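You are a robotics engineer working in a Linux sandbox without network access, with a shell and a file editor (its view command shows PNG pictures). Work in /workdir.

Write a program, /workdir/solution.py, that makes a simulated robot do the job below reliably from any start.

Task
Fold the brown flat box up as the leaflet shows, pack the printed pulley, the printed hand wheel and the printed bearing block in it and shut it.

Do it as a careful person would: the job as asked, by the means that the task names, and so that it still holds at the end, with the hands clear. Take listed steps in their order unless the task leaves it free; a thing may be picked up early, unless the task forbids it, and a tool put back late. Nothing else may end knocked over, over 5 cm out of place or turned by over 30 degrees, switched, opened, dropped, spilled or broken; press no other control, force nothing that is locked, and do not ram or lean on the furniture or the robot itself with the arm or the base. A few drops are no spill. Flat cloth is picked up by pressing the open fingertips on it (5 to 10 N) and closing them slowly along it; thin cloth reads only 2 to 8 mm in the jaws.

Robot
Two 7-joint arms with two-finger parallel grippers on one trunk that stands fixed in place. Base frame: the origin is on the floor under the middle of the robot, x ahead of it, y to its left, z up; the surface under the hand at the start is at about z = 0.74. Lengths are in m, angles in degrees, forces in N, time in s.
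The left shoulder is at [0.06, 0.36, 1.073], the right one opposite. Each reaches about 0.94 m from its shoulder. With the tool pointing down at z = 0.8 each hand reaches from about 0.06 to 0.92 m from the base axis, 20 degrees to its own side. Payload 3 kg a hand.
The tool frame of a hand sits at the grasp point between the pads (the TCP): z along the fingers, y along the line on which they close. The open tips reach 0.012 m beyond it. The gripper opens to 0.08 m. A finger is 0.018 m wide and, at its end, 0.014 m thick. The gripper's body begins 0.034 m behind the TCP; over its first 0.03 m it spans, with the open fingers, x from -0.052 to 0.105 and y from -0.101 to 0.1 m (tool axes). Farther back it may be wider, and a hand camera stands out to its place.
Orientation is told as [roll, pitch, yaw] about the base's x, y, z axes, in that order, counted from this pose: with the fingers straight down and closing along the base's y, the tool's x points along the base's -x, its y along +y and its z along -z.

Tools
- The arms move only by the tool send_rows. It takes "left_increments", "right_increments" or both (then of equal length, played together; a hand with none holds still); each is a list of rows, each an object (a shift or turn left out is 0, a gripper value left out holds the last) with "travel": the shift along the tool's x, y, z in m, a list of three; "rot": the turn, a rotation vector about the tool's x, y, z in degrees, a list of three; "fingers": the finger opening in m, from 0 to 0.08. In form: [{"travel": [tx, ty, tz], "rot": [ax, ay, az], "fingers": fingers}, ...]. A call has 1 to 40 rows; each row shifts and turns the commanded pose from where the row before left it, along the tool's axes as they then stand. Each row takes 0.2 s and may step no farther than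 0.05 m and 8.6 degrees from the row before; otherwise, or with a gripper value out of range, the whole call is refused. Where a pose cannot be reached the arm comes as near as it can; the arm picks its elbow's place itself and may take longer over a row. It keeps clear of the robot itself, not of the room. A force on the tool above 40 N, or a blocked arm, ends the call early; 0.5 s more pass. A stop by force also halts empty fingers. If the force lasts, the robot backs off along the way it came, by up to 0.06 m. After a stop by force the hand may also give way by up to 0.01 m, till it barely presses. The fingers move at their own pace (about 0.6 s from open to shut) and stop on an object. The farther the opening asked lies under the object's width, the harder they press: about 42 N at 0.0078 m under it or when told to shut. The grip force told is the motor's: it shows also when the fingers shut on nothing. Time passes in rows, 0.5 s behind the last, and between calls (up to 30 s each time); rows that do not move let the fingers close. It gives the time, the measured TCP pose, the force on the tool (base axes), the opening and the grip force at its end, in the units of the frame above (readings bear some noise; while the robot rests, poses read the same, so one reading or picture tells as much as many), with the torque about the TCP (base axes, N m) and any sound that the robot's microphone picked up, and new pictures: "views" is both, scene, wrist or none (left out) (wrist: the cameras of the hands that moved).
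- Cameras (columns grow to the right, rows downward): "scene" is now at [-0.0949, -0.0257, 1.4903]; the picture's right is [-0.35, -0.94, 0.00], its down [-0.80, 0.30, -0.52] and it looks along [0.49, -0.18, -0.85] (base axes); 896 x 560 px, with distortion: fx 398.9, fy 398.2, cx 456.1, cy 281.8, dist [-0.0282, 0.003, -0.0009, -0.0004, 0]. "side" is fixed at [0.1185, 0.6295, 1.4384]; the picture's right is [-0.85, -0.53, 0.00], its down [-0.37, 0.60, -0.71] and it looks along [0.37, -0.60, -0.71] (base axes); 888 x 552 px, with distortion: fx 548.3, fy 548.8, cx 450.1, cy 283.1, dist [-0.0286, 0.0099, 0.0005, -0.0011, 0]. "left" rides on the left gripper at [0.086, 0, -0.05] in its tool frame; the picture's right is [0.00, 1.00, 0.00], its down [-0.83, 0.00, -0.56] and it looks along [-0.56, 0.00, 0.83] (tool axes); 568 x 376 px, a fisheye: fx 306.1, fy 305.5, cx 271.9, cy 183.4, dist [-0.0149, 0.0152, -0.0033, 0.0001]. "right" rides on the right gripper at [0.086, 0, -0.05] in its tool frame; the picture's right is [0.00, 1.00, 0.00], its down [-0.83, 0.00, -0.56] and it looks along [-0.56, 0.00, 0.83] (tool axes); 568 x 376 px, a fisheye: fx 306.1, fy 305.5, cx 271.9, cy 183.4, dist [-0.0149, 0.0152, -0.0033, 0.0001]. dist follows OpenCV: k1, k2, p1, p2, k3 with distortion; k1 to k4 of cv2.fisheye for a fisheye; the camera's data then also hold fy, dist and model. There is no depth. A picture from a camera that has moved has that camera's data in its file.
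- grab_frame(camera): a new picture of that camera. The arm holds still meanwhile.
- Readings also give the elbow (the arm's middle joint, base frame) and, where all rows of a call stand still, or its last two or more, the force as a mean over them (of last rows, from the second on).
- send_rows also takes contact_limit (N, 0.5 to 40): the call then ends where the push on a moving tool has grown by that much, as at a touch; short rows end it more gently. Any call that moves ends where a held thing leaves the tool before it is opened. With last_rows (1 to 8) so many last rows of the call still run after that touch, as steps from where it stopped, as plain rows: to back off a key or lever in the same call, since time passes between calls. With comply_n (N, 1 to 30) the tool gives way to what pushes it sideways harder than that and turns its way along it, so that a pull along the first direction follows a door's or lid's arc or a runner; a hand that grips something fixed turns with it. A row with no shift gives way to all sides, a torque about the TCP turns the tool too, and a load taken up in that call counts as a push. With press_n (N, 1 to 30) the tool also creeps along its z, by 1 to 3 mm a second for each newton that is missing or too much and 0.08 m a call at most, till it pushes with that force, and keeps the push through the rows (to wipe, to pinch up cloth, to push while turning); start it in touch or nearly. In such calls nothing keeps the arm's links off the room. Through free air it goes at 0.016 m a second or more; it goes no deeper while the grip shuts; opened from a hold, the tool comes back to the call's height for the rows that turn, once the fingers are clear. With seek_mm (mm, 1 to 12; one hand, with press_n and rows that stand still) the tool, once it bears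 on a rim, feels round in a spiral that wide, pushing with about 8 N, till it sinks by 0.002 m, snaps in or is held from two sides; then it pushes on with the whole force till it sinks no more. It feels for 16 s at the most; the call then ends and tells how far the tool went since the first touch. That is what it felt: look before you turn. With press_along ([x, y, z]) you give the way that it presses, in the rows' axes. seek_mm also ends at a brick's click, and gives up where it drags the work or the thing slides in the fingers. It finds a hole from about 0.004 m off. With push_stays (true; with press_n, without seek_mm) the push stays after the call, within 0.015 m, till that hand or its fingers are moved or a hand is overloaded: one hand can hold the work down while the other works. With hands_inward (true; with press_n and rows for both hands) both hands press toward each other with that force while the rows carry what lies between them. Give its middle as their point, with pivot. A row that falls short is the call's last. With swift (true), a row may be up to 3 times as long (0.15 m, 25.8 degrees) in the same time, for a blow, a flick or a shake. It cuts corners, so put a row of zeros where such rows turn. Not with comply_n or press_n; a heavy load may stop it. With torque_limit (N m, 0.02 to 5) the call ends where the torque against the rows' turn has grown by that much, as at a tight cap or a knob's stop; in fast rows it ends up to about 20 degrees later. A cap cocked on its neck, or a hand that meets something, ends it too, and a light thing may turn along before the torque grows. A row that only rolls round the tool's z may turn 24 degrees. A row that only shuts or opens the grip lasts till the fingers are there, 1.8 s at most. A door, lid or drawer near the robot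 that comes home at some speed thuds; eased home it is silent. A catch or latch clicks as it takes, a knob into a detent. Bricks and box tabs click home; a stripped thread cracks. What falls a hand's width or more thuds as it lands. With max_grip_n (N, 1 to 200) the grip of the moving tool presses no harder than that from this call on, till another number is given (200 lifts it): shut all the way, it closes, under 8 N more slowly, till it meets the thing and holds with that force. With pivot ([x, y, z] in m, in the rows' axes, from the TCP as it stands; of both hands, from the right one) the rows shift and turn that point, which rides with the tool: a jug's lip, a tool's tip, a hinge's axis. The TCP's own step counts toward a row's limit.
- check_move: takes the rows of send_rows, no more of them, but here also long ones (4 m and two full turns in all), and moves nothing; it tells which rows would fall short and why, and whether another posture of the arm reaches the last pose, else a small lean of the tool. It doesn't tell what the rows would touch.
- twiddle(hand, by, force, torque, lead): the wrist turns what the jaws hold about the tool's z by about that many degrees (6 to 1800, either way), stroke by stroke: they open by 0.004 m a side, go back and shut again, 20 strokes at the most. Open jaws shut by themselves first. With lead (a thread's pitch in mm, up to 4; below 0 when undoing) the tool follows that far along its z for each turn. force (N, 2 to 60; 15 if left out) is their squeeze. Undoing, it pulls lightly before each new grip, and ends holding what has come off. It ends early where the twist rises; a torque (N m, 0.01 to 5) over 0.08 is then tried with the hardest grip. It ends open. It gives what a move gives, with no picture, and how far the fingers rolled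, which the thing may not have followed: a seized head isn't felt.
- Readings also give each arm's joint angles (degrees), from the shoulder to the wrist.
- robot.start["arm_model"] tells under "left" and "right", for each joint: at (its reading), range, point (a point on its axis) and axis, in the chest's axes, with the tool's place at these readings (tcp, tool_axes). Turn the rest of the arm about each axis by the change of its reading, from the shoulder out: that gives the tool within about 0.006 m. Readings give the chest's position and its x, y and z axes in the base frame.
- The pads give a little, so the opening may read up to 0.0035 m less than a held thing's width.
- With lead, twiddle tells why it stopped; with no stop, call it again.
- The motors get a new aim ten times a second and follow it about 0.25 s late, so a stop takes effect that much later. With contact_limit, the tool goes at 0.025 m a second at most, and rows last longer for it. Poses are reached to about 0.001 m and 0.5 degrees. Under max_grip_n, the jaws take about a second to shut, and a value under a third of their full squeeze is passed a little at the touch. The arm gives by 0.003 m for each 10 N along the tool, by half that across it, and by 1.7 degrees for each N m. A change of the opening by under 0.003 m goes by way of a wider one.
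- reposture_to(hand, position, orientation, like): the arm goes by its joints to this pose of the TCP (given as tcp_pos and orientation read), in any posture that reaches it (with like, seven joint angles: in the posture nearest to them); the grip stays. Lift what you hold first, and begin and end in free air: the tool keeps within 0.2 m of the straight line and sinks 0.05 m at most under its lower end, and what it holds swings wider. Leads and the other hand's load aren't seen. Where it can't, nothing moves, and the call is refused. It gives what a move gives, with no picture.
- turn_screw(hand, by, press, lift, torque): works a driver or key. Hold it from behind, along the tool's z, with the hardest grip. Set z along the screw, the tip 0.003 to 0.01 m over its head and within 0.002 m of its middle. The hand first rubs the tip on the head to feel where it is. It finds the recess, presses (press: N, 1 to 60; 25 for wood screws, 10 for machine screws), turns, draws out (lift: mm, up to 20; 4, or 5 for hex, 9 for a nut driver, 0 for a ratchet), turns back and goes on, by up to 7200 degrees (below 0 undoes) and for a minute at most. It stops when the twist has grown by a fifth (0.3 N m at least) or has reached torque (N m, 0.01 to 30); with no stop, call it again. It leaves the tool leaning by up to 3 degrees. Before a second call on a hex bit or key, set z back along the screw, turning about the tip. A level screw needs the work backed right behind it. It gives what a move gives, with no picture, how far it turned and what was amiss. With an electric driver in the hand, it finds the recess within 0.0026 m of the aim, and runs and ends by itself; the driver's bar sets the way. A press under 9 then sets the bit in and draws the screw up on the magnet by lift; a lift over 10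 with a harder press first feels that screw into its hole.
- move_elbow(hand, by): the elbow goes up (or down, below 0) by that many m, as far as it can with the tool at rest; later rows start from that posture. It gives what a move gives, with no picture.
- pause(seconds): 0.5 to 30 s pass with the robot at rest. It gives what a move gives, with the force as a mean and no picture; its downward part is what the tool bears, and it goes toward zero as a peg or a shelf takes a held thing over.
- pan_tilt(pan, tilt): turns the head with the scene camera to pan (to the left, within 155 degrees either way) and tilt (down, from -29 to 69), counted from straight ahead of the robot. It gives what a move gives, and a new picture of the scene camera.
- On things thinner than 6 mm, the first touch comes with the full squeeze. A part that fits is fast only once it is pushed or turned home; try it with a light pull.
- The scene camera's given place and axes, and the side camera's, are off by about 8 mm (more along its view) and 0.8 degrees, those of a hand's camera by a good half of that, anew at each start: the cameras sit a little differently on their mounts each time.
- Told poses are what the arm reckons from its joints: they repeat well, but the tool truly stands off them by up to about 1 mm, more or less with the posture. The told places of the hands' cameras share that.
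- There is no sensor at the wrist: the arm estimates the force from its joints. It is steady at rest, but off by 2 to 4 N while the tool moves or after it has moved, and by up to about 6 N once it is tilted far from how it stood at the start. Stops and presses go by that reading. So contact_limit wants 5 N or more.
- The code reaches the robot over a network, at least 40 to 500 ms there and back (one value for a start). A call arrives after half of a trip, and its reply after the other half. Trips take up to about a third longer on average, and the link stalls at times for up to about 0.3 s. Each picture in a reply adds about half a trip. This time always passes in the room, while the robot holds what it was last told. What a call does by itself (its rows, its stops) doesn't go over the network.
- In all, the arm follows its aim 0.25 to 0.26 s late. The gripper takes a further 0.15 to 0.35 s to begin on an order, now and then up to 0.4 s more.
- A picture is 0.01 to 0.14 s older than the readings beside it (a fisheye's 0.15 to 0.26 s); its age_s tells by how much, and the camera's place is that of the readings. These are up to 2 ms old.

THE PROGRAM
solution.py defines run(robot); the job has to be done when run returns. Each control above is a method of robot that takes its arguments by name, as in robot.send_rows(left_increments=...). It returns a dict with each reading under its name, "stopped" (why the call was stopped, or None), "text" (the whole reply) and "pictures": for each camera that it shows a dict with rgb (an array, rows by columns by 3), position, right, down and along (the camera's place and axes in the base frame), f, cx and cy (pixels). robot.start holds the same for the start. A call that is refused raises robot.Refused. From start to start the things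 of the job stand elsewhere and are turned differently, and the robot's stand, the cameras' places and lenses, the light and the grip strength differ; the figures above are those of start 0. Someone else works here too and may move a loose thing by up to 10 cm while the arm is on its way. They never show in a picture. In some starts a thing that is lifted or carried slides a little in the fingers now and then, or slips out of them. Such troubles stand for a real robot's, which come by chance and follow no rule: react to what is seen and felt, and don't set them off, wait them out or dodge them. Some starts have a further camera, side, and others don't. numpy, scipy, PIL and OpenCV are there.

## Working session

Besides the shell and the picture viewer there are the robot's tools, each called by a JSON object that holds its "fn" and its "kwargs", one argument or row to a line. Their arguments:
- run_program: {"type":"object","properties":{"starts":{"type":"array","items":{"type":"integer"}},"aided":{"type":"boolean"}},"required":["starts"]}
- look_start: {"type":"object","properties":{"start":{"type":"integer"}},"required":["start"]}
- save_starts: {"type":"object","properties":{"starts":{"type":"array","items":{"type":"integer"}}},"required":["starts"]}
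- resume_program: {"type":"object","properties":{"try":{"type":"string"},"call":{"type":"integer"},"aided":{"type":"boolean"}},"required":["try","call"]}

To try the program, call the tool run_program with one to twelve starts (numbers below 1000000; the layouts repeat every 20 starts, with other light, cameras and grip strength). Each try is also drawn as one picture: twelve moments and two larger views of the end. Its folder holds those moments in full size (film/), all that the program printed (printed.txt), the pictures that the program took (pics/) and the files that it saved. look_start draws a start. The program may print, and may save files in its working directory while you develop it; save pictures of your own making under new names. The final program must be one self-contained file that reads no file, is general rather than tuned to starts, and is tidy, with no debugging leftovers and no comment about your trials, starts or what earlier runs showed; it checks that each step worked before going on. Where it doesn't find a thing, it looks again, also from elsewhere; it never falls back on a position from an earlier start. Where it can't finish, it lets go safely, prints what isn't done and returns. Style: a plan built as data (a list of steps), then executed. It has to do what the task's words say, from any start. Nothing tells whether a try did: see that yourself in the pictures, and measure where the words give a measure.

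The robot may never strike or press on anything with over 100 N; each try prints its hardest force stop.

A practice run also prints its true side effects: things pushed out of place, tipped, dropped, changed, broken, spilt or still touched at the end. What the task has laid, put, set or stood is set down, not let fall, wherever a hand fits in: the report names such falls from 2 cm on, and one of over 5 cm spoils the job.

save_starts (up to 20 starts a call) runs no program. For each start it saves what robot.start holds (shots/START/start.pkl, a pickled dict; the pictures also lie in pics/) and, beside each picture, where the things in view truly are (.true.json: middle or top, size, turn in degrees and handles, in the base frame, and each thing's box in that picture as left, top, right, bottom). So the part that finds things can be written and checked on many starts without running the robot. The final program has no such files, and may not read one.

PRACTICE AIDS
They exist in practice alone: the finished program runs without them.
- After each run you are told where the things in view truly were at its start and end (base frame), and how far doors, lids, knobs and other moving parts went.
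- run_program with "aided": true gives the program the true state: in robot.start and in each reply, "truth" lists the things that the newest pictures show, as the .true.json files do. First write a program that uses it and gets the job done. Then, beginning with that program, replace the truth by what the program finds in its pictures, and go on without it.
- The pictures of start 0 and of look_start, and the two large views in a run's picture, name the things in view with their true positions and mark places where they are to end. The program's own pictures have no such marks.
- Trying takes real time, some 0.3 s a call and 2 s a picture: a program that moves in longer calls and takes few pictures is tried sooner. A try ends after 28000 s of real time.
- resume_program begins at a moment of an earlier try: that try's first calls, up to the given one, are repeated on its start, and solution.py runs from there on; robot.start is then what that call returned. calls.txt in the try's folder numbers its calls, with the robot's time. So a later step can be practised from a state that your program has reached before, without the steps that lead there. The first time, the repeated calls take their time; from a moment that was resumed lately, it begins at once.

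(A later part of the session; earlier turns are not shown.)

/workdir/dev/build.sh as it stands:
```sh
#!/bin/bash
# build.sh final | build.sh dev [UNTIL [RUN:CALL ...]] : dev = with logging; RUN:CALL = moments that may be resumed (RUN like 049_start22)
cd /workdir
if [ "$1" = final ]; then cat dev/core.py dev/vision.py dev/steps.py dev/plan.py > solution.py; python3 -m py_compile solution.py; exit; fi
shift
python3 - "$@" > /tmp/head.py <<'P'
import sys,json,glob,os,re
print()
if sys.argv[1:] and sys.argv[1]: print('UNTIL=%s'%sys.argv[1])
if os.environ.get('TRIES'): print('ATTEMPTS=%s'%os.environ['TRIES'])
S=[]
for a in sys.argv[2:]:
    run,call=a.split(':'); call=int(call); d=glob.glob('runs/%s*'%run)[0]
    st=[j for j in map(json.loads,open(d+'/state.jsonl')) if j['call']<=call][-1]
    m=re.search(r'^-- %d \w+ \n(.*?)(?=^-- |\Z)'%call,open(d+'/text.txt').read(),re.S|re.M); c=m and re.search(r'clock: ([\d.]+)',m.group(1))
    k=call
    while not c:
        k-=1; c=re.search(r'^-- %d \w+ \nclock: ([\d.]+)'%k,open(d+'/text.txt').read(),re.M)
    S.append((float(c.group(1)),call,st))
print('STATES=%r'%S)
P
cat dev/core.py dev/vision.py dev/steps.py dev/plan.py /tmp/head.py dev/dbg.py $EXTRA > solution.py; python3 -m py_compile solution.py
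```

```bash
cd /workdir && cat dev/plan.py && cat dev/core.py
```

```text
# ---------------------------------------------------------------- the plan

# A step's action and its check are each a method of the job, followed by its arguments.
Step = namedtuple('Step', 'name action check')
PLAN = [
    Step('find the flat box', (Job.survey,), (Job.found,)),
    Step('fold the near side up', (Job.fold_side, 'near'), (Job.stands, 'near side', 86, 76)),
    Step('make room for the far side', (Job.slide, 'side'), (Job.in_place, 'side')),
    Step('fold the far side up', (Job.fold_side, 'far'), (Job.stands, 'far side', 86, 76)),
    Step('make room for the ears', (Job.slide, 'ears'), (Job.in_place, 'ears')),
    *[Step(f'fold the {where} {end} ear in', (Job.fold_ear, where, end), (Job.stands, f'{where} {end} ear', 88, 65))
      for end in ALONG for where in ACROSS],
    Step('raise the front wall', (Job.raise_front,), (Job.front_raised,)),
    Step('roll the front wall over and lock it', (Job.roll_front,), (Job.front_locked,)),
    Step('make room for the back wall', (Job.slide, 'back'), (Job.in_place, 'back')),
    Step('raise the back wall', (Job.raise_back,), (Job.back_raised,)),
    *[Step(f'pack the {name}', (Job.pack, name), (Job.packed, name)) for name in PARTS],
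    Step('make room for the wings', (Job.slide, 'wings'), (Job.in_place, 'wings')),
    Step('fold the far wing in', (Job.fold_far_wing,), (Job.stands, 'far wing', 92, 83)),
    Step('fold the near wing in', (Job.fold_near_wing,), (Job.stands, 'near wing', 92, 83)),
    Step('make room for the lid', (Job.slide, 'lid'), (Job.in_place, 'lid')),
    Step('fold the flap in', (Job.fold_flap,), (Job.stands, 'flap', 64, 52)),
    Step('shut the lid', (Job.shut,), (Job.is_shut,)),
]
ATTEMPTS = 5


def attempt(job, step, *tasks):
    """Runs tasks up to the first trouble, after which the hands let go; gives the last one's answer."""
    try:
        return [method(job, *arguments) for method, *arguments in tasks][-1]
    except (Trouble, job.robot.Refused) as trouble:
        print(f'{step.name}: {trouble}')
        job.let_go()


def run(robot):
    job = Job(robot)
    for number, step in enumerate(PLAN):
        for _ in range(ATTEMPTS):
            attempt(job, step, (Job.keep_in_place,), step.action)
            if attempt(job, step, step.check):
                break
        else:
            job.let_go()
            print('Not done:', '; '.join(left.name for left in PLAN[number:]))
            return
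    print('The box is folded, packed and shut.')
"""Folds a flat mailer box up with two arms, packs three printed parts in it and shuts it."""
import re
from collections import namedtuple

import cv2
import numpy as np
from scipy.spatial.transform import Rotation

HANDS = ('left', 'right')
TOOL_DOWN = np.diag([-1.0, 1.0, -1.0])
TIP_AHEAD = 0.012           # finger ends beyond the TCP
FINGER_Y = 0.0135           # pad to the outer face of a finger's end
FINGER_X = 0.009            # half a finger's width
TABLE_Z = 0.74
SHOULDER = {'left': np.array([0.06, 0.36]), 'right': np.array([0.06, -0.36])}


class Trouble(Exception):
    """A step did not come out as it should."""


def sind(a):
    return np.sin(np.radians(a))


def cosd(a):
    return np.cos(np.radians(a))


def turn2(a):
    return np.array([[cosd(a), -sind(a)], [sind(a), cosd(a)]])


def wrap(a):
    return (a + 180.0) % 360.0 - 180.0


# ---------------------------------------------------------------- poses
# A pose is [x, y, z, yaw, lean_x, lean_y, jaws]: the middle of the finger ends, the turn about the
# vertical, the way the wrist leans (degrees) and the opening.

def pose(x, y, z, yaw, lean=(0, 0), jaws=0.0):
    return np.array([x, y, z, yaw, lean[0], lean[1], jaws], float)


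def axes_of(p):
    lean = Rotation.from_rotvec(np.radians([-p[5], p[4], 0.0]))
    return (lean * Rotation.from_euler('z', p[3], degrees=True)).as_matrix() @ TOOL_DOWN


def corner_drop(p):
    """How far the lowest corner of the fingers lies under their middle."""
    R = axes_of(p)
    return FINGER_X * abs(R[2, 0]) + (FINGER_Y + p[6] / 2) * abs(R[2, 1])


def raised(p, dz):
    return p + np.array([0, 0, dz, 0, 0, 0, 0])


def changed(p, **parts):
    q = np.array(p, float)
    for name, value in parts.items():
        q[dict(x=0, y=1, z=2, yaw=3, lean=slice(4, 6), jaws=6)[name]] = value
    return q


class Frame:
    """A place and a turn on the table."""

    def __init__(self, x, y, yaw):
        self.xy, self.yaw = np.array([x, y], float), float(yaw)

    def point(self, xy):
        return self.xy + np.asarray(xy, float) @ turn2(self.yaw).T

    def local(self, xy):
        return (np.asarray(xy, float) - self.xy) @ turn2(self.yaw)

    def out(self, p):
        return np.r_[self.point(p[:2]), p[2] + TABLE_Z, p[3] + self.yaw, turn2(self.yaw) @ p[4:6], p[6]]

    def into(self, p):
        return np.r_[self.local(p[:2]), p[2] - TABLE_Z, p[3] - self.yaw, p[4:6] @ turn2(self.yaw), p[6]]


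class Arms:
    """Moves both hands along lists of poses and keeps track of what they were told."""

    def __init__(self, robot):
        self.robot, self.last, self.clicks, self.undone = robot, robot.start, 0, {}
        self.aim = {hand: pose(0, 0, 0, 0, jaws=self.last[hand + '_gripper_width']) for hand in HANDS}
        for hand in HANDS:
            self.aim[hand][3] = {'left': -75, 'right': 90}[hand]
            self.settle(hand)

    def take(self, reply):
        self.last = reply
        self.clicks += str(reply.get('heard')).count('click')

    def measured(self, hand):
        Q = Rotation.from_euler('xyz', self.last[hand + '_orientation'], degrees=True).as_matrix()
        up = Q[:, 2]
        slant = np.hypot(up[0], up[1])
        lean = up[:2] / max(slant, 1e-9) * np.degrees(np.arctan2(slant, up[2]))
        Z = Rotation.from_rotvec(np.radians([lean[1], -lean[0], 0.0])).as_matrix() @ Q
        yaw = self.aim[hand][3] + wrap(np.degrees(np.arctan2(Z[1, 0], Z[0, 0])) - self.aim[hand][3])
        return np.r_[np.array(self.last[hand + '_tcp_pos']) - TIP_AHEAD * up, yaw, lean, self.width(hand)]

    def width(self, hand):
        return self.last[hand + '_gripper_width']

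    def force(self, hand):
        return np.array(self.last[hand + '_ft_force'])

    def give(self, hand, force):
        """How far the arm yields to a force on the tool."""
        radial = self.aim[hand][:2] - SHOULDER[hand]
        radial /= np.linalg.norm(radial)
        along, up = force[:2] @ radial, force[2]
        return 1e-3 * np.r_[0.33 * force[:2] + radial * (0.13 * along + 0.17 * up), 0.39 * up + 0.17 * along]

    def settle(self, hand):
        """Takes the measured pose as the commanded one."""
        self.aim[hand] = changed(self.measured(hand), jaws=self.aim[hand][6])

    def rows(self, hand, goal, step, turn):
        """The rows that take a hand's aim to a pose."""
        now, count = self.aim[hand], 1
        while True:
            way = np.linspace(now, goal, count + 1)
            axes = [axes_of(p) for p in way]
            tcps = [p[:3] - TIP_AHEAD * R[:, 2] for p, R in zip(way, axes)]
            shifts = [R.T @ (b - a) for R, a, b in zip(axes, tcps, tcps[1:])]
            turns = [Rotation.from_matrix(A.T @ B).as_rotvec(degrees=True) for A, B in zip(axes, axes[1:])]
            over = max(np.linalg.norm(shifts, axis=1).max() / step, np.linalg.norm(turns, axis=1).max() / turn,
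                       abs(goal[3] - now[3]) / count / turn)
            if over <= 1.001:
                break
            count = max(count + 1, int(count * over))
        self.aim[hand] = np.array(goal, float)
        return [{'travel': shift.tolist(), 'rot': rot.tolist(), 'fingers': float(np.clip(goal[6], 0, 0.08))}
                for shift, rot in zip(shifts, turns)]

    def move(self, ways, step=0.04, turn=8.0, **options):
        """Plays {hand: [poses]}; tells why it stopped, or None. After a stop, `undone` holds what each hand had before it."""
        legs = {hand: [self.rows(hand, goal, step, turn) for goal in poses] for hand, poses in ways.items()}
        rows = {hand: sum(leg, []) for hand, leg in legs.items()}
        count = max(map(len, rows.values()))
        for first in range(0, count, 40):
            part = {hand + '_increments': (r + [{}] * (count - len(r)))[first:first + 40] for hand, r in rows.items()}
            self.take(self.robot.send_rows(**part, **options))
            stopped = self.last['stopped']
            if stopped:
                played = first + int((re.findall(r'row (\d+)', stopped) + [40])[0]) - 1
                self.undone = {hand: [self.aim[hand]] for hand in HANDS}
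                for hand, leg in legs.items():
                    done = np.searchsorted(np.cumsum([len(r) for r in leg[:-1]]), played)
                    self.undone[hand] = list(ways[hand][done:])
                for hand in ways if self.touched() else HANDS:
                    self.settle(hand)
                return stopped

    def touched(self):
        """Whether the last move ended at a touch that was asked for."""
        return 'as was asked' in (self.last['stopped'] or '')

    def reposture(self, hand, goal, like):
        """Goes to a pose by the joints, in the posture nearest to the given one."""
        R = axes_of(goal)
        angles = Rotation.from_matrix(R @ TOOL_DOWN).as_euler('xyz', degrees=True)
        self.last = self.robot.reposture_to(hand=hand, position=(goal[:3] - TIP_AHEAD * R[:, 2]).tolist(),
                                            orientation=angles.tolist(), like=list(like))
        self.aim[hand] = changed(goal, jaws=self.aim[hand][6])
        self.settle(hand)

    def joints(self, hand):
        return np.array(self.last[hand + '_joint angles'])

    def pause(self, seconds):
        self.take(self.robot.pause(seconds=seconds))
```

```bash
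cd /workdir && sed -n 288,450p dev/steps.py
```

```text
        self.lost = True
        box, angles = self.scan(self.box, reach, turn, shapes)
        if at is not None:
            pictures = [self.scene, self.view(box.point((0, at)))]
            self.rest('right')
            self.expect_unmoved()
            box, angles, share = recognise(pictures, box, self.angles, shapes)
            if share < 0.5:
                raise Trouble('the pictures of the box do not agree')
        self.box, self.angles, self.lost = box, angles, False
        self.table = Table(self.scene, box, angles)

    def stands(self, name, usual, least):
        """Looks whether a panel stays folded up by at least this angle."""
        backs = [{'back': self.angles['back'] + change} for change in (0, -5, 5, -10)] if 'back' in self.angles else [{}]
        self.look([{name: a, **back} for a in sorted(range(0, 111, 10), key=lambda a: abs(a - usual)) for back in backs],
                  at=self.box.local(folded(self.box, self.angles)[name][0, :, :2].mean(axis=0))[1])
        return self.angles[name] >= least


# ---------------------------------------------------------------- the steps

# Where the box is best laid for a stretch of the work, between which bounds and up to which turn the arms can do that
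# work, and which rectangles (x, y to x, y in the box's frame) want free table.
Stage = namedtuple('Stage', 'best low high turn room')
STAGES = {'side': Stage((0.46, 0.12), (0.36, 0.02), (0.5, 0.28), 7, [(-0.075, -0.15, 0.24, 0.2), (-0.075, -0.2, 0.09, 0.31)]),
          'ears': Stage((0.46, 0.12), (0.39, 0.02), (0.5, 0.24), 7, [(-0.075, -0.15, 0.17, 0.31), (-0.075, -0.2, 0.09, 0.31)]),
          'back': Stage((0.47, 0.08), (0.45, 0.02), (0.5, 0.12), 4, [(-0.075, -0.1, 0.12, 0.33)]),
          'wings': Stage((0.47, -0.07), (0.36, -0.09), (0.49, 0.0), 7, [(-0.075, 0.15, 0.23, 0.36), (-0.075, -0.13, 0.11, 0.15)]),
          'lid': Stage((0.47, -0.07), (0.44, -0.09), (0.49, 0.0), 2.5, [(-0.075, -0.19, 0.14, 0.4)])}
LID_REACH = FLAP_Y - END_Y
GRIP_Z = 0.01
FRONT_ROOM = (-0.022, -0.245), (0.024, -0.1)
FLOOR_HOLD = pose(-0.035, 0.048, 0.03, -90, (12, 8))
FRONT_HOLD = pose(0, -0.0845, 0.08, 90, (0, -35))


class Job(Eyes):
    def __init__(self, robot):
        super().__init__(robot)
        self.stage, self.goals, self.curled = None, [], False

    def place_for(self, stage):
        """The place with the most room, also between the front wall and the parts that still lie about."""
        best, low, high, _, room = STAGES[stage]
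        room = [Grid(r[:2], r[2:], 0.005).xy for r in room]
        about = [place.xy for name, place in self.table.parts.items() if not self.holds(name)]

        def cost(xy):
            lack = sum(1 - ROOM.read(self.table.top, xy + points).mean() for points in room)
            return 30 * lack + 10 * crowding(np.reshape(about, (-1, 2)) - xy).sum() + np.linalg.norm(xy - best)

        return Frame(*min(Grid(low, np.add(high, 0.001), 0.01).xy.reshape(-1, 2), key=cost), 0)

    def lies_at(self, goal, stage, slack=1):
        return (np.linalg.norm(self.box.xy - goal.xy) < 0.02 * slack
                and abs(wrap(self.box.yaw - goal.yaw)) < STAGES[stage].turn * slack)

    def keep_in_place(self):
        """Slides the box back if it has strayed, unless the lid leans over it."""
        if self.lost:
            raise Trouble('the place of the box is not known')
        if self.goals and not self.lies_at(self.goals[-1], self.stage, 2) and self.opening() > 110:
            self.slide(self.stage)
            self.look()

    def slide(self, stage):
        """Takes the box by its near side and slides it to its place, turning it where it is farthest from its neighbours."""
        goal, angle = self.place_for(stage), self.angles['near side']
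        self.stage, self.goals = stage, self.goals * (stage == self.stage) + [goal]
        if self.lies_at(goal, stage):
            return
        turning = min(self.box.xy[0], goal.xy[0]), max(self.box.xy[1], goal.xy[1])
        way = [(*self.box.xy, self.box.yaw), (*turning, self.box.yaw), (*turning, goal.yaw), (*goal.xy, goal.yaw)]
        self.make_way(np.vstack([rim[0, :, :2] for a, b in zip(way, way[1:]) for place in np.linspace(a, b, 20)
                                 for rim in folded(Frame(*place), self.angles).values()]))
        grip = pose(-SIDE_X - 0.032 * cosd(angle), -0.03, CARD / 2 + 0.032 * sind(angle), 90, (angle - 90, 0), 0.035)
        above = grip + np.array([-0.05 * cosd(angle), 0, 0.05, 0, 0, 0, 0])
        self.approach(right=above)
        self.go(right=[grip], step=0.02)
        self.grip_card('right', changed(grip, jaws=0))
        self.go(right=[self.box.into(Frame(*place).out(changed(grip, jaws=0))) for place in way[1:]], step=0.012, turn=3)
        self.box = goal
        self.go(right=[grip])
        self.go(right=[above])

    def in_place(self, stage):
        """Whether the box lies where a new look would have it, or where a second look has sent it."""
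        self.look()
        return any(self.lies_at(goal, stage) for goal in [self.place_for(stage)] + self.goals[1:] * (stage == self.stage))

    def make_way(self, points):
        """Sets aside the parts that lie at these points of the table, where the box or a hand is to go."""
        for name in PARTS:
            if name in self.table.parts and not self.holds(name) and self.table.gap(points, name) < -0.004:
                self.carry(name, self.spot_aside(name, points), 0)
                self.look(at=None)
                if name in self.table.parts and self.table.gap(points, name) < -0.004:
                    raise Trouble(f'the {name} still lies in the way')

    def keep_free(self, low, high):
        """Makes way for a hand in a rectangle of the box's frame."""
        self.make_way(self.box.point(Grid(np.minimum(low, high), np.maximum(low, high), 0.004).xy.reshape(-1, 2)))

    def grip_card(self, hand, grip, thickness=CARD):
        self.gripper = hand
        self.go(**{hand: [grip]}, step=0.004)
        if not -0.002 < self.arms.width(hand) - thickness < 0.003:
            raise Trouble('the jaws did not close on the card as they should')

    def fold_side(self, where):
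        sx, hand = ACROSS[where], {'near': 'right', 'far': 'left'}[where]
        s, holder = AWAY[hand], OTHER[hand]
        hold = pose(-sx * 0.025, -s * 0.045, 0.03, 0, (-sx * 12, -s * 18))
        middle, end = (Panel((sx * SIDE_X, s * y), (sx, 0), SIDE_L, -s * 90) for y in (0.018, 0.066))
        self.keep_free((sx * 0.13, -0.09), (sx * 0.195, 0.09))
        self.approach(**{holder: hold, hand: changed(middle.finger(SIDE_L + 0.006, 0.1), y=s * 0.05)})
        self.pin(holder, hold, (sx * 4, 0))
        if self.angles.get(where + ' side', 0) < 25:
            self.start_panel(hand, middle, 66, 0.036)
        self.finish_panel(hand, end, 140, 0.041, (0, s * 11), hold=9, firmly=True)

    def fold_ear(self, where, end):
        """Takes an ear in the jaws and turns it about its crease."""
        sx, sy, side, top = ACROSS[where], ALONG[end], self.angles[where + ' side'], 152
        hand = 'left' if (where, end) == ('far', 'back') else 'right'
        hold = pose(0, -0.17, 0.03, 90, jaws=0.07) if hand == 'left' else pose(0.055, 0.295, 0.03, -90, (15, 12))
        up, out = np.array([sx * cosd(side), 0, sind(side)]), np.array([sx * sind(side), 0, -cosd(side)])
        root = np.array([sx * SIDE_X, sy * SIDE_Y, CARD / 2]) + 0.03 * up
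        self.go(**{OTHER[hand]: self.over(OTHER[hand], hold),
                   hand: self.over(hand, pose(*root[:2], CLEAR, self.at(hand)[3], jaws=0.03))})
        first = self.easy_yaw(hand, 90 + sx * sy * top / 2) - sx * sy * top / 2

        def grip(a, jaws, lift=0.0):
            p = root + 0.045 * (np.array([0, sy * cosd(a), 0]) - out * sind(a)) + lift * up
            return pose(*p, first + sx * sy * a, (sx * (90 - side), 0), jaws)

        start = max(0, self.angles.get(f'{where} {end} ear', 0))
        self.approach(**{hand: grip(start, 0.03, 0.05)})
        self.pin(OTHER[hand], hold, newtons=24)
        self.arms.settle(hand)
        self.go(**{hand: [grip(start, 0.03)]}, step=0.02)
        self.grip_card(hand, grip(start, 0.001))
        self.go(**{hand: [grip(a, 0.001) for a in np.linspace(start, top, 20)[1:]]}, turn=8.2)
        self.arms.pause(5)
        self.go(**{hand: [grip(a, 0.001) for a in np.linspace(top, 92, 9)[1:]]})
        self.go(**{hand: [grip(92, 0.025)]})
        self.go(**{hand: [grip(92, 0.025, 0.055)]}, step=0.02)

    def raise_front(self):
        front = Panel((0, -END_Y), (0, -1), FRONT_L, 0)
        self.keep_free(*FRONT_ROOM)
        self.approach(left=FLOOR_HOLD, right=front.finger(FRONT_L - 0.012, 0.06))
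        self.pin('left', FLOOR_HOLD, (0, -3))
        floor = self.feel_floor('right', front)
        shift = self.lift_panel('right', front, floor, top=28, hold=3)
        self.go(right=[front.finger(FRONT_L + 0.005, 0.01), front.finger(FRONT_L + 0.005, floor + 0.0015)], step=0.015)
        self.arms.settle('right')
        self.go(right=[front.finger(FRONT_L + 0.004, floor), pusher(0, floor, shift)], step=0.0015)
        self.go(right=[pusher(a, floor, shift) for a in (5, 10, 15, 20, 25, 30, 40, 50, 60, 70, 80, 90)], step=0.005)
        self.arms.pause(4)
        self.go(right=[pusher(a, floor, shift) for a in (75, 60, 45, 35)] + [front.finger(FRONT_L + 0.005, 0.07)], step=0.015)
```

```bash
cd /workdir && sed -n 450,582p dev/steps.py; cat dev/show.sh; cat /tmp/ed.py
```

```text
    def roll_front(self):
        """Rolls the front wall's inner half over the ears and down to the floor, and presses its tabs into their slots."""
        self.keep_free(*FRONT_ROOM)
        if self.front_doubled():
            self.approach(right=roller(-0.0695, 0.08, 0, 0.04))
        else:
            self.curl_front()
            self.double_front()
        self.latch_front()

    def curl_front(self):
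        """Folds the wall's top over. It presses the ears down, which stands the sides upright; easing off lets them slip under it."""
        start, hook = min(30, self.angles['front'] - 15), roller(-0.165, 0.068, 40, 0.05)
        self.approach(left=FLOOR_HOLD, right=hook if self.curled else changed(pusher(start, jaws=0.024), y=-0.235))
        self.pin('left', FLOOR_HOLD, (0, -3))
        self.arms.settle('right')
        if self.curled:
            way = [(-0.058, 0.068, 40, 0.05)]
        else:
            self.go(right=[pusher(a, jaws=0.024) for a in np.linspace(start, 100, 8)], step=0.006)
            way = [(-0.077, 0.074, 28, 0.036), (-0.07, 0.068, 40, 0.046)]
        self.curled = True
        for spot in way + [(-0.079, 0.062, 42, 0.024), (-0.079, 0.05, 40, 0.023), (-0.079, 0.056, 40, 0.023), (-0.078, 0.048, 36, 0.023)]:
            self.go(right=[roller(*spot)], step=0.005)

    def double_front(self):
        """Wipes the inner wall down and pinches it to the outer one; the arm helps the jaws by pulling against the held lid."""
        hold = pose(0, 0.2, 0.03, -90, (15, 0))
        self.go(left=self.over('left', hold))
        self.pin('left', hold, (0, 3), 28)
        for spot in ((-0.0625, 0.047, 25, 0.036), (-0.06, 0.038, 12, 0.036), (-0.0586, 0.026, 0, 0.036), (-0.0635, 0.0135, 0, 0.031)):
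            if self.lag('right')[2] > 0.009:
                raise Trouble('the inner wall sits on the ears')
            self.go(right=[roller(*spot)], step=0.004)
        self.gripper = 'right'
        self.go(right=[roller(-0.071, 0.0145, 0, 0.023), roller(-0.078, 0.0145, 0, 0.016), roller(-0.0895, 0.0145)], step=0.002)
        for pull in (0.004, 0.008, 0.012, 0.015):
            if self.arms.width('right') > 0.0105:
                self.go(right=[roller(-0.0895 - pull, 0.015)], step=0.002)
                self.arms.pause(2)
        self.go(right=[roller(-0.0895, 0.0145)], step=0.004)
        self.rest('left')

    def latch_front(self):
        """With the doubled wall between the jaws, presses on it with the palm until the tabs click; then with the finger ends."""
        pinch, top, clicks = roller(-0.0895, 0.0145), pose(0, -0.088, 0.1, 90), self.arms.clicks
        if self.at('right')[2] > 0.03:
            self.go(right=[changed(pinch, jaws=0.04)], step=0.02)
        self.grip_card('right', pinch, 3 * CARD)
        self.go(right=[pinch], options={'max_grip_n': 6})
        for z in (0.002, -0.001, -0.003, -0.005, -0.006):
            if self.arms.clicks < clicks + 2 and self.felt('right')[2] < 29:
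                self.go(right=[changed(pinch, z=z)], step=0.002)
                self.arms.pause(2)
        self.go(right=[changed(pinch, z=0.007)], step=0.004)
        self.go(right=[changed(pinch, z=0.007, jaws=0.05)], options={'max_grip_n': 200})
        self.go(right=[changed(pinch, z=0.1, jaws=0.05), top, changed(top, z=0.06)], step=0.02)
        self.go(right=[changed(top, z=0.044)], step=0.002)
        self.arms.pause(3)
        self.go(right=[changed(top, z=0.07)], step=0.01)

    def front_raised(self):
        self.look([{'front': f, 'top': t} for t in (0, 25, 50) for f in range(60, -1, -10)], at=-0.12)
        return self.angles['front'] > 22

    def front_locked(self):
        self.look([{'front': f, 'top': 90, 'inner': 90} for f in (90, 80, 70)]
                  + [{'front': f, 'top': t, 'inner': i} for t, i in ((50, 0), (25, 0), (0, 0), (50, 40)) for f in range(90, -1, -10)], at=-0.07)
        return self.front_doubled() and self.arms.clicks >= 2

    def front_doubled(self):
        return self.angles['front'] > 82 and self.angles['top'] + self.angles.get('inner', 0) > 145

    def hold_front(self, drag):
        self.pin('right', FRONT_HOLD, (0, drag), 23, WALL + 0.003, 0.003)

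    def raise_back(self):
        """Tips the box forward so that the other hand can take the flap; sets it down again and swings the back wall up."""
        back, lid = self.angles.get('back', 0), self.angles.get('lid', 0)
        self.clear, tip = LID_CLEAR, max(0, 16 - 0.6 * back - 0.5 * lid)
        taken = np.array([back - 1, lid - 1, tip])
        self.approach(right=FRONT_HOLD, left=flap_grip(*taken, 0.06, 0.05))
        self.hold_front(0)
        pinned = self.at('right')

        def holder(a, drag):
            y, z = (turn2(a) - np.eye(2)) @ (CARD, WALL + CARD)
            return self.loaded('right', pinned + np.array([0, y, z, 0, 0, 0, 0]), np.array([0, -drag - 23 * sind(a), 0]))

        self.go(right=[holder(a, -2) for a in np.linspace(0, tip, 5)], step=0.0015)
        self.go(left=[flap_grip(*taken, 0.06)], step=0.012)
        self.grip_card('left', flap_grip(*taken))
        way = np.linspace((*taken, -2), (max(back, 13), lid + 11, 0, 5), 15)
        for part in (way[:5], way[5:10], way[10:]):
            self.go(left=[flap_grip(*p[:3]) for p in part], right=[holder(*p[2:]) for p in part])
        for top in (28, 43, 58, 73, 88):
            if top > back:
                self.go(left=[flap_grip(top - a, lid + 9) for a in (10, 5, 0)], step=0.015)
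            if self.felt('right')[2] < 10 or self.reached('right')[2] < WALL:
                break
        self.go(left=[flap_grip(a, lid + 9 * (a - top / 2) / (top / 2)) for a in np.linspace(top, top / 2, 6)], step=0.025)
        self.go(left=[flap_grip(top / 2, lid, 0, 0.06)], right=[holder(0, 0)])
        self.go(left=[flap_grip(top / 2, lid, 0, 0.06, 0.06)], right=[changed(FRONT_HOLD, z=0.065)], step=0.012)

    def back_raised(self):
        self.look([{'back': b, 'lid': 0} for b in sorted(range(0, 61, 4), key=lambda b: abs(b - 40))], at=0.18)
        return self.angles['back'] > 30

    def holds(self, name, gap=-0.02):
        """Whether a part lies in the box, this far from its walls."""
        place = self.table.parts.get(name)
        return bool(place) and (np.abs(self.box.local(place.point(outline_of(PARTS[name])))) < (0.085 - gap, 0.084 - gap)).all()

    def locate(self, name):
        """A part's place: from the scene camera or else from the hand's, which looks round the box for it."""
        if name in self.table.parts:
            return self.table.parts[name]
        for spot in ((0, 0), (0.12, -0.25), (-0.06, -0.25), (0.2, 0), (0, 0.25)):
            target = self.box.point(spot)
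            place = find_part(self.view(target), PARTS[name], Grid(target - 0.25, target + 0.25, 0.002))
            if place:
                return place
        raise Trouble(f'the {name} was not found')

    def grip_for(self, name, place):
        """A grip across a part with room for the fingers; close to the shoulder the wrist leans away from it."""
        part, inside = PARTS[name], np.abs(self.box.local(place.xy)).max() < SIDE_X
        jaws = min(0.08, part.width + (0.014 if inside else 0.028))
        fingers = np.array([(x, s * (jaws / 2 + y)) for x in (-FINGER_X, 0, FINGER_X) for y in np.linspace(0, FINGER_Y, 3) for s in (-1, 1)])
        card = np.vstack([rim[0] for rim in folded(self.box, self.angles).values()])
        walls = card[card[:, 2] > TABLE_Z + 0.008, :2]

#!/bin/bash
# show.sh RUN[_startN]... : step summary (F=1: only failures) ; show.sh -v RUN[_startN] FROM TO : all moves between two calls
cd /workdir
if [ "$1" = -v ]; then awk -v a=$3 -v b=$4 '/^ *>?c[0-9]+/{n=$1; gsub(/[^0-9]/,"",n)} n+0>=a&&n+0<=b' runs/$2*/log.txt | sed 's/^  //; s/ t[0-9]* / /; s/stopped in row.*its limit at//; s/(the readings are[^|]*//' | cut -c1-${W:-200}; exit; fi
for r in "$@"; do for d in runs/${r}*; do echo "== $d"; awk '/^>/{c=$1; next} /^</{$1=c; print; next} /^!/{print; next} /heard: [^c]/{print}' $d/log.txt | sed 's/fold the //; s/ sh\([01]\)/ \1/; s/a move was cut short: stopped in//; s/the force on the tool passed its limit//' | { [ -n "$F" ] && grep -v " ok " || cat; } | cut -c1-${W:-150}; grep -A12 Traceback $d/printed.txt | tail -6; done; done
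def sub(f,a,b,n=1):
    s=open(f).read(); assert s.count(a)>=1,(f,a); assert n!=1 or s.count(a)==1,(f,a,s.count(a)); open(f,'w').write(s.replace(a,b))
def between(f,a,b,new):
    s=open(f).read(); i=s.index(a); j=s.index(b,i+1); open(f,'w').write(s[:i]+new+s[j:])
V='dev/vision.py'; S='dev/steps.py'; PL='dev/plan.py'; C='dev/core.py'
```

```bash
cd /workdir && cp dev/solution_059.py /tmp/safe_solution.py && TRIES=2 dev/build.sh dev "" 057_start101:279 && echo built; ls start0/pics; ls runs | tail -5; cat dev/dbg.py
```

```text
built
000_left.json
000_left.png
000_right.json
000_right.png
000_scene.json
000_scene.png
000_side.json
000_side.png
059_start233
059_start236
059_start237
059_start240
060_start101

# ---- development add-on
import pickle, json, sys
LOG=open('log.txt','a'); ST=open('state.jsonl','a'); TXT=open('text.txt','a')
def log(*a): print(*a,file=LOG,flush=True)
def f4(v): return '['+' '.join('%.1f'%(x*1000) for x in v)+']'
def f1(v): return '['+' '.join('%.0f'%x for x in v)+']'
SHORT={'right side':'Rs','left side':'Ls','right back ear':'Rbe','left back ear':'Lbe','right front ear':'Rfe','left front ear':'Lfe','front wall':'fw','wall top':'top','inner wall':'in','back wall':'bw','lid':'lid','lid flap':'flap','right lid wing':'Rw','left lid wing':'Lw'}
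MINE={'far side':'Rs','near side':'Ls','far back ear':'Rbe','near back ear':'Lbe','far front ear':'Rfe','near front ear':'Lfe','front':'fw','top':'top','inner':'in','back':'bw','lid':'lid','flap':'flap','far wing':'Rw','near wing':'Lw'}
class Truth:
    def __init__(s): s.ang={}; s.things={}; s.shown={}; s.n=0; s.calls=0; s.job=None; s.part=None; s.pics=[]; s.share=0
    def take(s,r):
        for t in r.get('truth') or []:
            n=t['name']; s.things[n]=t
            if n.startswith('brown flat box ') and 'now' in t: s.ang[SHORT[n[15:]]]=t['now']
    def news(s,fr):
        A=dict(s.ang)
        if 'brown flat box' in s.things:
            b=s.things['brown flat box']; A['box']='%s y%.0f t%s'%(f1(np.r_[fr.local(b['centre'][:2]),b['centre'][2]-.741]*1000),b['yaw']-fr.yaw,b['tilt'])
        if s.part in s.things: t=s.things[s.part]; A['part']='%s t%s'%(f1(np.r_[fr.local(t['centre'][:2]),t['centre'][2]-.74]*1000),t['tilt'])
        out=[]
        for k,v in sorted(A.items()):
            o=s.shown.get(k,0.0)
            if (v!=o) if isinstance(v,str) else abs(v-o)>0.7: out.append('%s=%s'%(k,v if isinstance(v,str) else '%.0f'%v)); s.shown[k]=v
        return ' '.join(out)
T=Truth()
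class Spy:
    def __init__(s,r):
        global STATE
        s._r=r; s.start=r.start; s.Refused=r.Refused; T.take(r.start)
        if r.start['clock']>1: _,T.calls,STATE=min(STATES,key=lambda x:abs(x[0]-r.start['clock'])); log('resumed',T.calls,r.start['clock'])
    def __getattr__(s,k):
        f=getattr(s._r,k)
        def g(**kw):
            r=f(**kw); T.calls+=1; T.take(r); print('--',T.calls,k,'\n'+r['text'],file=TXT,flush=True)
            return r
        return g
def report(arms,fr,hands,tag=''):
    known=('clock','left_','right_','chest','head','left joints','right joints','stops so far','the force on the tool changed by as much')
    extra=[l[:130] for l in arms.last['text'].split('\n') if l and not l.startswith(known)]
    s=''
    for h in hands:
        m=fr.into(arms.measured(h)); e=m-fr.into(arms.aim[h]); F=arms.force(h); F=np.r_[F[:2]@turn2(fr.yaw),F[2]]
        s+=' %s%s e%s F%s'%(h[0].upper(),f4(m[:3]),f4(e[:3]),f1(F))+(' w%.1f'%(m[6]*1000) if m[6]>0.001 else '')+('/%.0f'%arms.last[h+'_grasp_force'] if m[6]>.001 and arms.last[h+'_grasp_force']>4 else '')+(' rot%s'%f1(e[3:6]) if abs(e[3:6]).max()>1.5 else '')
    log('  c%d t%.0f'%(T.calls,arms.last['clock']),tag+s,'STOP' if arms.last['stopped'] else '',*extra,'|',T.news(fr))
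_move=Arms.move
def move(self,ways,*a,**k):
    r=_move(self,ways,*a,**k); f=sys._getframe(1)
    while f.f_code.co_name in('go','approach','lower'): f=f.f_back
    report(self,T.job.box,ways,f.f_code.co_name); return r
Arms.move=move
_pause=Arms.pause
def pause(self,seconds):
    _pause(self,seconds)
    if seconds>1: report(self,T.job.box,[],'pause')
Arms.pause=pause
_picture=Eyes.picture
def picture(self,camera):
    p=_picture(self,camera); name='v%03d_%s'%(T.calls,camera); T.pics.append(name)
    cv2.imwrite(name+'.png',p.data['rgb'][...,::-1])
    pickle.dump(({k:v for k,v in p.data.items() if k!='rgb'},T.things,T.ang,{k:v.copy() for k,v in self.mounts.items()},[*self.box.xy,self.box.yaw],self.angles),open(name+'.pkl','wb')); return p
Eyes.picture=picture
_fit=fit_box
def fit_box(*a,**k):
    r=_fit(*a,**k); T.share=r[2]; return r
def state(job,number):
    print(json.dumps(dict(call=T.calls,number=number,box=[*job.box.xy,job.box.yaw],angles=job.angles,mounts={k:v.tolist() for k,v in job.mounts.items()},aim={k:v.tolist() for k,v in job.arms.aim.items()},clicks=job.arms.clicks,curled=job.curled,stage=job.stage,goals=[[*g.xy,g.yaw] for g in job.goals],head=job.head)),file=ST,flush=True)
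_attempt=attempt
def attempt(job,step,*tasks):
    task=tasks[-1]
    if task is step.action: state(job,ALL.index(step)); log('>c%d t%.0f'%(T.calls,job.arms.last['clock']),step.name,'J1',f1([job.arms.joints(h)[0] for h in HANDS])); T.pics=[]
    T.part='printed '+task[1] if 'pack' in step.name else None
    r=_attempt(job,step,*tasks)
    if task is step.check:
        b=T.things.get('brown flat box'); o='(%.3f %.3f %.0f)'%(*job.box.xy,job.box.yaw)
        if b: o+=' err%s %.1f'%(f1(job.box.local(b['centre'][:2])*1000),b['yaw']-job.box.yaw)
        focus=[MINE[k] for k in task[1:2] if k in MINE]
        o+=' '+' '.join('%s=%.0f/%.0f'%(MINE[k],v,T.ang.get(MINE[k],-99)) for k,v in job.angles.items() if MINE[k] in focus or abs(v-T.ang.get(MINE[k],v))>5 or not b)
        if 'pack' in step.name:
            t=T.things.get('printed '+task[1]); p=job.table.parts.get(task[1]); o+=' part %s true %s'%(p and f1(job.box.local(p.xy)*1000),t and f1(np.r_[job.box.local(t['centre'][:2]),t['centre'][2]-.74]*1000))
        log('<','ok' if r else 'FAIL',step.name,'sh%.2f'%T.share,o)
    return r
_print=print
def print(*a,**k):
    if 'file' not in k: log('!',*a)
    _print(*a,**k)
_init=Job.__init__
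def init(self,robot):
    _init(self,robot); T.job=self
    if 'STATE' in globals():
        self.box=Frame(*STATE['box']); self.angles=STATE['angles']; self.mounts.update({k:np.array(v) for k,v in STATE['mounts'].items()})
        self.arms.clicks=STATE['clicks']; self.curled=STATE.get('curled',STATE['angles'].get('inner',0)>20)
        self.clear=LID_CLEAR if 'back' in self.angles else CLEAR
        self.stage=STATE.get('stage'); self.goals=[Frame(*g) for g in STATE.get('goals',[])]; self.head=tuple(STATE.get('head') or HEAD_AIMS[0])
        if STATE['call']!=T.calls: return
        self.arms.aim={k:np.array(v) for k,v in STATE['aim'].items()}
        self.scene=self.picture('scene'); self.table=Table(self.scene,self.box,self.angles)
Job.__init__=init
ALL=list(PLAN); _run=run
def run(robot):
    robot=Spy(robot); PLAN[:]=ALL[(lambda S:S.get('number',0)+(S.get('number',0)>3 and 'stage' not in S))(globals().get('STATE',{})):globals().get('UNTIL',99)]
    _run(robot)
```

{"fn": "resume_program", "kwargs": {
  "try": "057_start101",
  "call": 279,
  "aided": true
}}

```text
start 101: the program ran to its end; ended at 686 s after 58 calls; force stops 0; side effects: none; picture: runs/061_start101/film.png
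truly, at the start (base frame, m): brown flat box middle [0.525, 0.082, 0.741], turned 32.0 degrees; printed pulley middle [0.72, -0.213, 0.75], turned 57.0 degrees; brown flat box inside top [0.524, 0.083, 0.743], turned 32.0 degrees; printed hand wheel middle [0.568, -0.245, 0.75], turned -73.0 degrees; printed bearing block middle [0.542, -0.161, 0.75], turned 73.0 degrees; brown flat box back wall middle [0.462, 0.181, 0.741], turned to -0.0 degrees (shut 90.0, open 0.0); brown flat box right back ear middle [0.556, 0.24, 0.741], turned to 0.0 degrees (shut 90.0, open 0.0); brown flat box right side middle [0.619, 0.142, 0.741], turned to -0.0 degrees (shut 90.0, open 0.0); brown flat box left back ear middle [0.367, 0.12, 0.741], turned to 0.0 degrees (shut 90.0, open 0.0); cloth tray middle [0.65, -0.46, 0.76], turned -90.0 degrees; brown flat box lid middle [0.402, 0.275, 0.741], turned to -0.0 degrees (shut 90.0, open 0.0); brown flat box left side middle [0.43, 0.022, 0.741], turned to 0.0 degrees (shut 90.0, open 0.0); brown flat box right lid wing middle [0.486, 0.333, 0.741], turned to 0.0 degrees (shut 90.0, open 0.0); brown flat box front wall middle [0.588, -0.017, 0.741], turned to -0.0 degrees (shut 90.0, open 0.0); brown flat box left lid wing middle [0.314, 0.223, 0.741], turned to 0.0 degrees (shut 90.0, open 0.0); brown flat box right front ear middle [0.682, 0.043, 0.741], turned to -0.0 degrees (shut 90.0, open 0.0)
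truly, at the end (base frame, m): brown flat box middle [0.47, 0.082, 0.741], turned 0.0 degrees; printed pulley middle [0.72, -0.213, 0.75], turned 57.0 degrees; brown flat box inside top [0.47, 0.084, 0.743], turned 0.0 degrees; printed hand wheel middle [0.568, -0.245, 0.75], turned -73.0 degrees; printed bearing block middle [0.542, -0.161, 0.75], turned 73.0 degrees; brown flat box lid flap middle [0.471, 0.387, 0.863], turned to -0.2 degrees (shut 90.0, open 0.0); brown flat box right lid wing middle [0.573, 0.296, 0.811], turned to 0.2 degrees (shut 90.0, open 0.0); brown flat box lid middle [0.471, 0.294, 0.809], turned to 2.5 degrees (shut 90.0, open 0.0); cloth tray middle [0.65, -0.46, 0.76], turned -90.0 degrees; brown flat box left lid wing middle [0.369, 0.297, 0.811], turned to -0.0 degrees (shut 90.0, open 0.0); brown flat box wall top middle [0.47, -0.006, 0.793], turned to 89.3 degrees (shut 90.0, open 0.0); brown flat box right front ear middle [0.527, -0.006, 0.767], turned to 89.6 degrees (shut 90.0, open 0.0); brown flat box front wall middle [0.47, -0.009, 0.767], turned to 89.4 degrees (shut 90.0, open 0.0); brown flat box inner wall middle [0.47, -0.002, 0.767], turned to 89.9 degrees (shut 90.0, open 0.0); brown flat box back wall middle [0.471, 0.197, 0.753], turned to 27.7 degrees (shut 90.0, open 0.0); brown flat box right back ear middle [0.529, 0.171, 0.767], turned to 88.7 degrees (shut 90.0, open 0.0)
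truly, parts that move: brown flat box back wall turns from 90 (shut) to 0 (open) degrees: -0 at the start, -0.2 to 27.7 on the way, 27.7 at the end; brown flat box right back ear turns from 90 (shut) to 0 (open) degrees: 0 at the start, 0 to 88.7 on the way, 88.7 at the end; brown flat box right side turns from 90 (shut) to 0 (open) degrees: -0 at the start, -0 to 89.2 on the way, 89.2 at the end; brown flat box left back ear turns from 90 (shut) to 0 (open) degrees: 0 at the start, 0 to 88.5 on the way, 88.5 at the end; brown flat box lid turns from 90 (shut) to 0 (open) degrees: -0 at the start, -1.1 to 15.7 on the way, 2.5 at the end; brown flat box left side turns from 90 (shut) to 0 (open) degrees: 0 at the start, 0 to 89.2 on the way, 89.2 at the end; brown flat box right lid wing turns from 90 (shut) to 0 (open) degrees: 0 at the start, 0 to 0.2 on the way, 0.2 at the end; brown flat box front wall turns from 90 (shut) to 0 (open) degrees: -0 at the start, -0 to 89.5 on the way, 89.4 at the end
raise the back wall: the jaws did not close on the card as they should
Not done: raise the back wall; pack the pulley; pack the hand wheel; pack the bearing block; make room for the wings; fold the far wing in; fold the near wing in; make room for the lid; fold the flap in; shut the lid
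```

```bash
cd /workdir; cat runs/061_start101/log.txt | cut -c1-220
```

```text
resumed 279 571.9
>c280 t572 make room for the back wall J1 [-57 -13]
  c281 t576 slide R[-87.8 -29.6 82.5] e[-0.2 0.4 -1.0] F[-0 0 1] w35.0  | Lbe=88 Ls=89 Rbe=88 Rfe=90 Rs=89 box=[1 0 1] y-1 t0 fw=89 in=90 top=89
  c283 t578 slide R[-86.6 -29.4 32.0] e[0.3 0.6 -1.5] F[-1 -0 1] w35.0  | 
  c284 t580 grip_card R[-86.3 -29.6 32.3] e[0.6 0.4 -1.2] F[-0 -0 1] w2.5/39  | box=[1 0 1] y0 t0
  c285 t582 slide R[-70.7 -63.3 32.1] e[-0.0 -0.4 -1.4] F[-1 -0 0] w2.5/39  | box=[19 -43 1] y-7 t0
  c286 t583 slide R[-86.6 -30.2 32.2] e[0.3 -0.2 -1.3] F[-1 -1 0] w34.7  | box=[-0 0 1] y0 t0
  c287 t584 slide R[-87.0 -29.7 82.1] e[0.5 0.3 -1.4] F[-0 -2 -1] w34.7  | 
  c288 t588 rest R[80.2 -378.1 220.4] e[0.2 1.9 0.4] F[-1 -1 1]  | 
  c290 t593 view R[19.6 -5.8 178.2] e[0.5 1.2 -1.8] F[0 -1 1] w79.7  | 
  c293 t598 rest R[80.7 -378.9 219.9] e[0.7 1.1 -0.1] F[-0 0 1]  | 
< ok make room for the back wall sh0.95 (0.469 0.080 0) err[1 -0] -0.4 top=80/89
>c294 t598 raise the back wall J1 [-57 -14]
  c295 t603 raise_back R[-0.2 -83.0 78.6] e[-0.2 1.5 -1.4] F[1 -2 1] L[-0.2 366.5 130.8] e[-0.2 -0.2 -1.0] F[-0 -1 3] w60.1  | box=[1 -0 1] y-0 t0
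  c297 t605 pin R[0.6 -85.0 64.1] e[0.6 -0.5 0.4] F[1 -1 1]  | 
  c298 t607 pin R[0.6 -87.7 56.6] e[3.0 -1.2 5.7] F[4 -2 14]  | 
  c299 t608 pin R[0.5 -88.2 56.2] e[2.9 -0.5 8.6] F[4 -2 23]  | box=[1 -0 1] y-0 t1
  c300 t611 raise_back R[-1.6 -102.4 46.8] e[0.6 -1.0 -0.0] F[1 -2 1]  | box=[1 -0 1] y-0 t0
  c301 t614 raise_back L[0.3 320.3 112.4] e[0.3 -0.4 0.2] F[-2 -0 2] w60.1  | 
  c302 t616 grip_card L[0.1 320.7 112.3] e[0.1 0.0 0.1] F[-2 0 2]  | 
! raise the back wall: the jaws did not close on the card as they should
  c303 t618 let_go L[0.3 320.8 199.7] e[0.2 0.1 -0.3] F[-1 -0 0] R[-2.7 -102.0 176.5] e[-1.1 0.5 -0.5] F[1 -3 -2]  | 
  c304 t622 rest L[83.9 419.5 219.4] e[0.4 0.1 -0.6] F[-1 0 2] R[77.9 -380.2 220.3] e[-0.6 0.4 0.3] F[1 -1 0]  | 
  c306 t627 view R[-17.0 130.3 179.3] e[-1.7 0.3 -0.7] F[1 -1 0] w80.0  | 
  c309 t632 rest R[77.3 -381.1 220.9] e[-1.2 -0.5 0.9] F[0 -1 1]  | Lfe=90
< FAIL raise the back wall sh0.94 (0.470 0.080 0) err[0 0] -0.2 top=80/89
>c310 t632 raise the back wall J1 [-53 -17]
  c311 t638 raise_back R[-0.6 -84.8 79.4] e[-0.6 -0.3 -0.6] F[0 -3 1] L[0.2 366.8 131.6] e[0.2 0.0 0.1] F[-0 -0 2] w60.5  | box=[0 0 1] y-0 t0
  c313 t639 pin R[0.3 -84.4 64.2] e[0.3 0.1 0.6] F[-0 -3 1]  | 
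  c314 t641 pin R[-0.4 -86.2 57.6] e[2.0 0.4 6.7] F[1 -2 19]  | box=[0 0 1] y-0 t1
  c315 t642 pin R[-0.4 -86.5 57.5] e[2.1 0.3 8.4] F[1 -3 24]  | box=[0 0 2] y-0 t1
  c316 t645 raise_back R[-0.2 -101.1 54.9] e[1.9 -0.6 6.6] F[1 -6 18]  | box=[0 -4 28] y-0 t17 lid=-1
  c317 t647 raise_back L[-0.2 321.3 111.7] e[-0.2 0.6 -0.3] F[-1 0 2] w60.5  | box=[0 -4 28] y-0 t18
  c318 t648 grip_card L[-0.7 321.5 112.2] e[-0.7 0.7 0.2] F[-1 1 2] w2.5/39  | box=[0 -4 27] y-0 t17 flap=10
  c319 t650 raise_back L[0.4 323.2 108.5] e[0.4 1.7 0.7] F[-1 2 3] w2.5/39 R[-0.4 -97.3 55.9] e[1.7 -1.2 6.8] F[-0 -7 20]  | box=[0 -2 22] y-0 t14 flap=8 lid=2
  c320 t652 raise_back L[0.1 322.1 102.7] e[0.1 2.1 0.7] F[-3 4 2] w2.5/39 R[-0.4 -91.0 56.8] e[1.8 -0.5 7.1] F[1 -5 19]  | box=[0 0 11] y-0 t6 flap=2 lid=8
  c321 t654 raise_back L[-0.3 317.3 95.8] e[-0.3 1.5 0.1] F[-3 4 2] w2.5/39 R[-0.3 -85.6 57.1] e[1.8 -0.7 7.4] F[0 -5 22]  | box=[0 1 1] y-0 t0 flap=-2 lid=13
  c322 t656 raise_back L[-0.5 289.1 145.7] e[-0.5 1.0 0.4] F[-1 2 3] w2.5/39  | flap=-5 lid=15
  c323 t658 raise_back L[-0.6 244.8 190.8] e[-0.6 0.6 -0.4] F[-2 2 2] w2.5/39  | 
  c324 t660 raise_back L[-0.6 190.9 223.5] e[-0.6 1.1 -0.8] F[-0 2 4] w2.5/39  | box=[0 1 0] y-0 t0
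  c325 t662 raise_back L[-0.3 130.5 241.5] e[-0.3 1.6 -0.6] F[-1 2 3] w2.5/38  | box=[1 1 1] y-1 t0
  c326 t664 raise_back L[-0.6 66.7 243.0] e[-0.6 1.4 -0.5] F[-3 2 4] w2.5/39  | lid=14
  c327 t666 raise_back L[-0.4 265.9 174.5] e[-0.4 1.9 0.2] F[0 4 6] w2.5/39  | box=[0 2 0] y-0 t0 lid=5
  c328 t668 raise_back L[-0.2 266.1 174.2] e[-0.2 2.1 -0.1] F[0 -0 2] w59.5 R[-1.0 -86.8 55.6] e[1.4 -0.0 6.5] F[1 -1 17]  | box=[0 2 1] y-0 t0 flap=-1 lid=4
  c329 t670 raise_back L[-0.1 310.0 213.2] e[-0.1 1.0 -0.7] F[-0 -2 1] w59.5 R[-0.5 -84.2 64.9] e[-0.5 0.3 -0.1] F[1 -2 0]  | box=[0 2 0] y-0 t0 lid=2
  c330 t674 rest L[82.4 420.3 219.5] e[0.5 0.3 -0.5] F[-1 0 2] R[79.0 -379.4 220.2] e[0.2 0.6 0.2] F[1 -2 2]  | bw=28
  c332 t679 view R[-17.3 131.9 180.1] e[-0.8 0.1 0.1] F[1 -1 0] w79.7  | 
  c335 t684 rest R[79.0 -379.4 220.2] e[0.2 0.5 0.2] F[-1 1 0]  | 
< FAIL raise the back wall sh0.90 (0.470 0.082 0) err[0 -0] -0.1 top=80/89
  c337 t686 let_go L[81.4 418.1 229.2] e[-0.1 0.0 -0.1] F[0 -1 3] R[79.7 -382.1 230.1] e[-0.2 -0.2 -0.1] F[-0 -1 -1]  | box=[0 -0 0] y-0 t0
! Not done: raise the back wall; pack the pulley; pack the hand wheel; pack the bearing block; make room for the wings; fold the far wing in; fold the near wing in; make room for the lid; fold the flap in; shut the lid
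```

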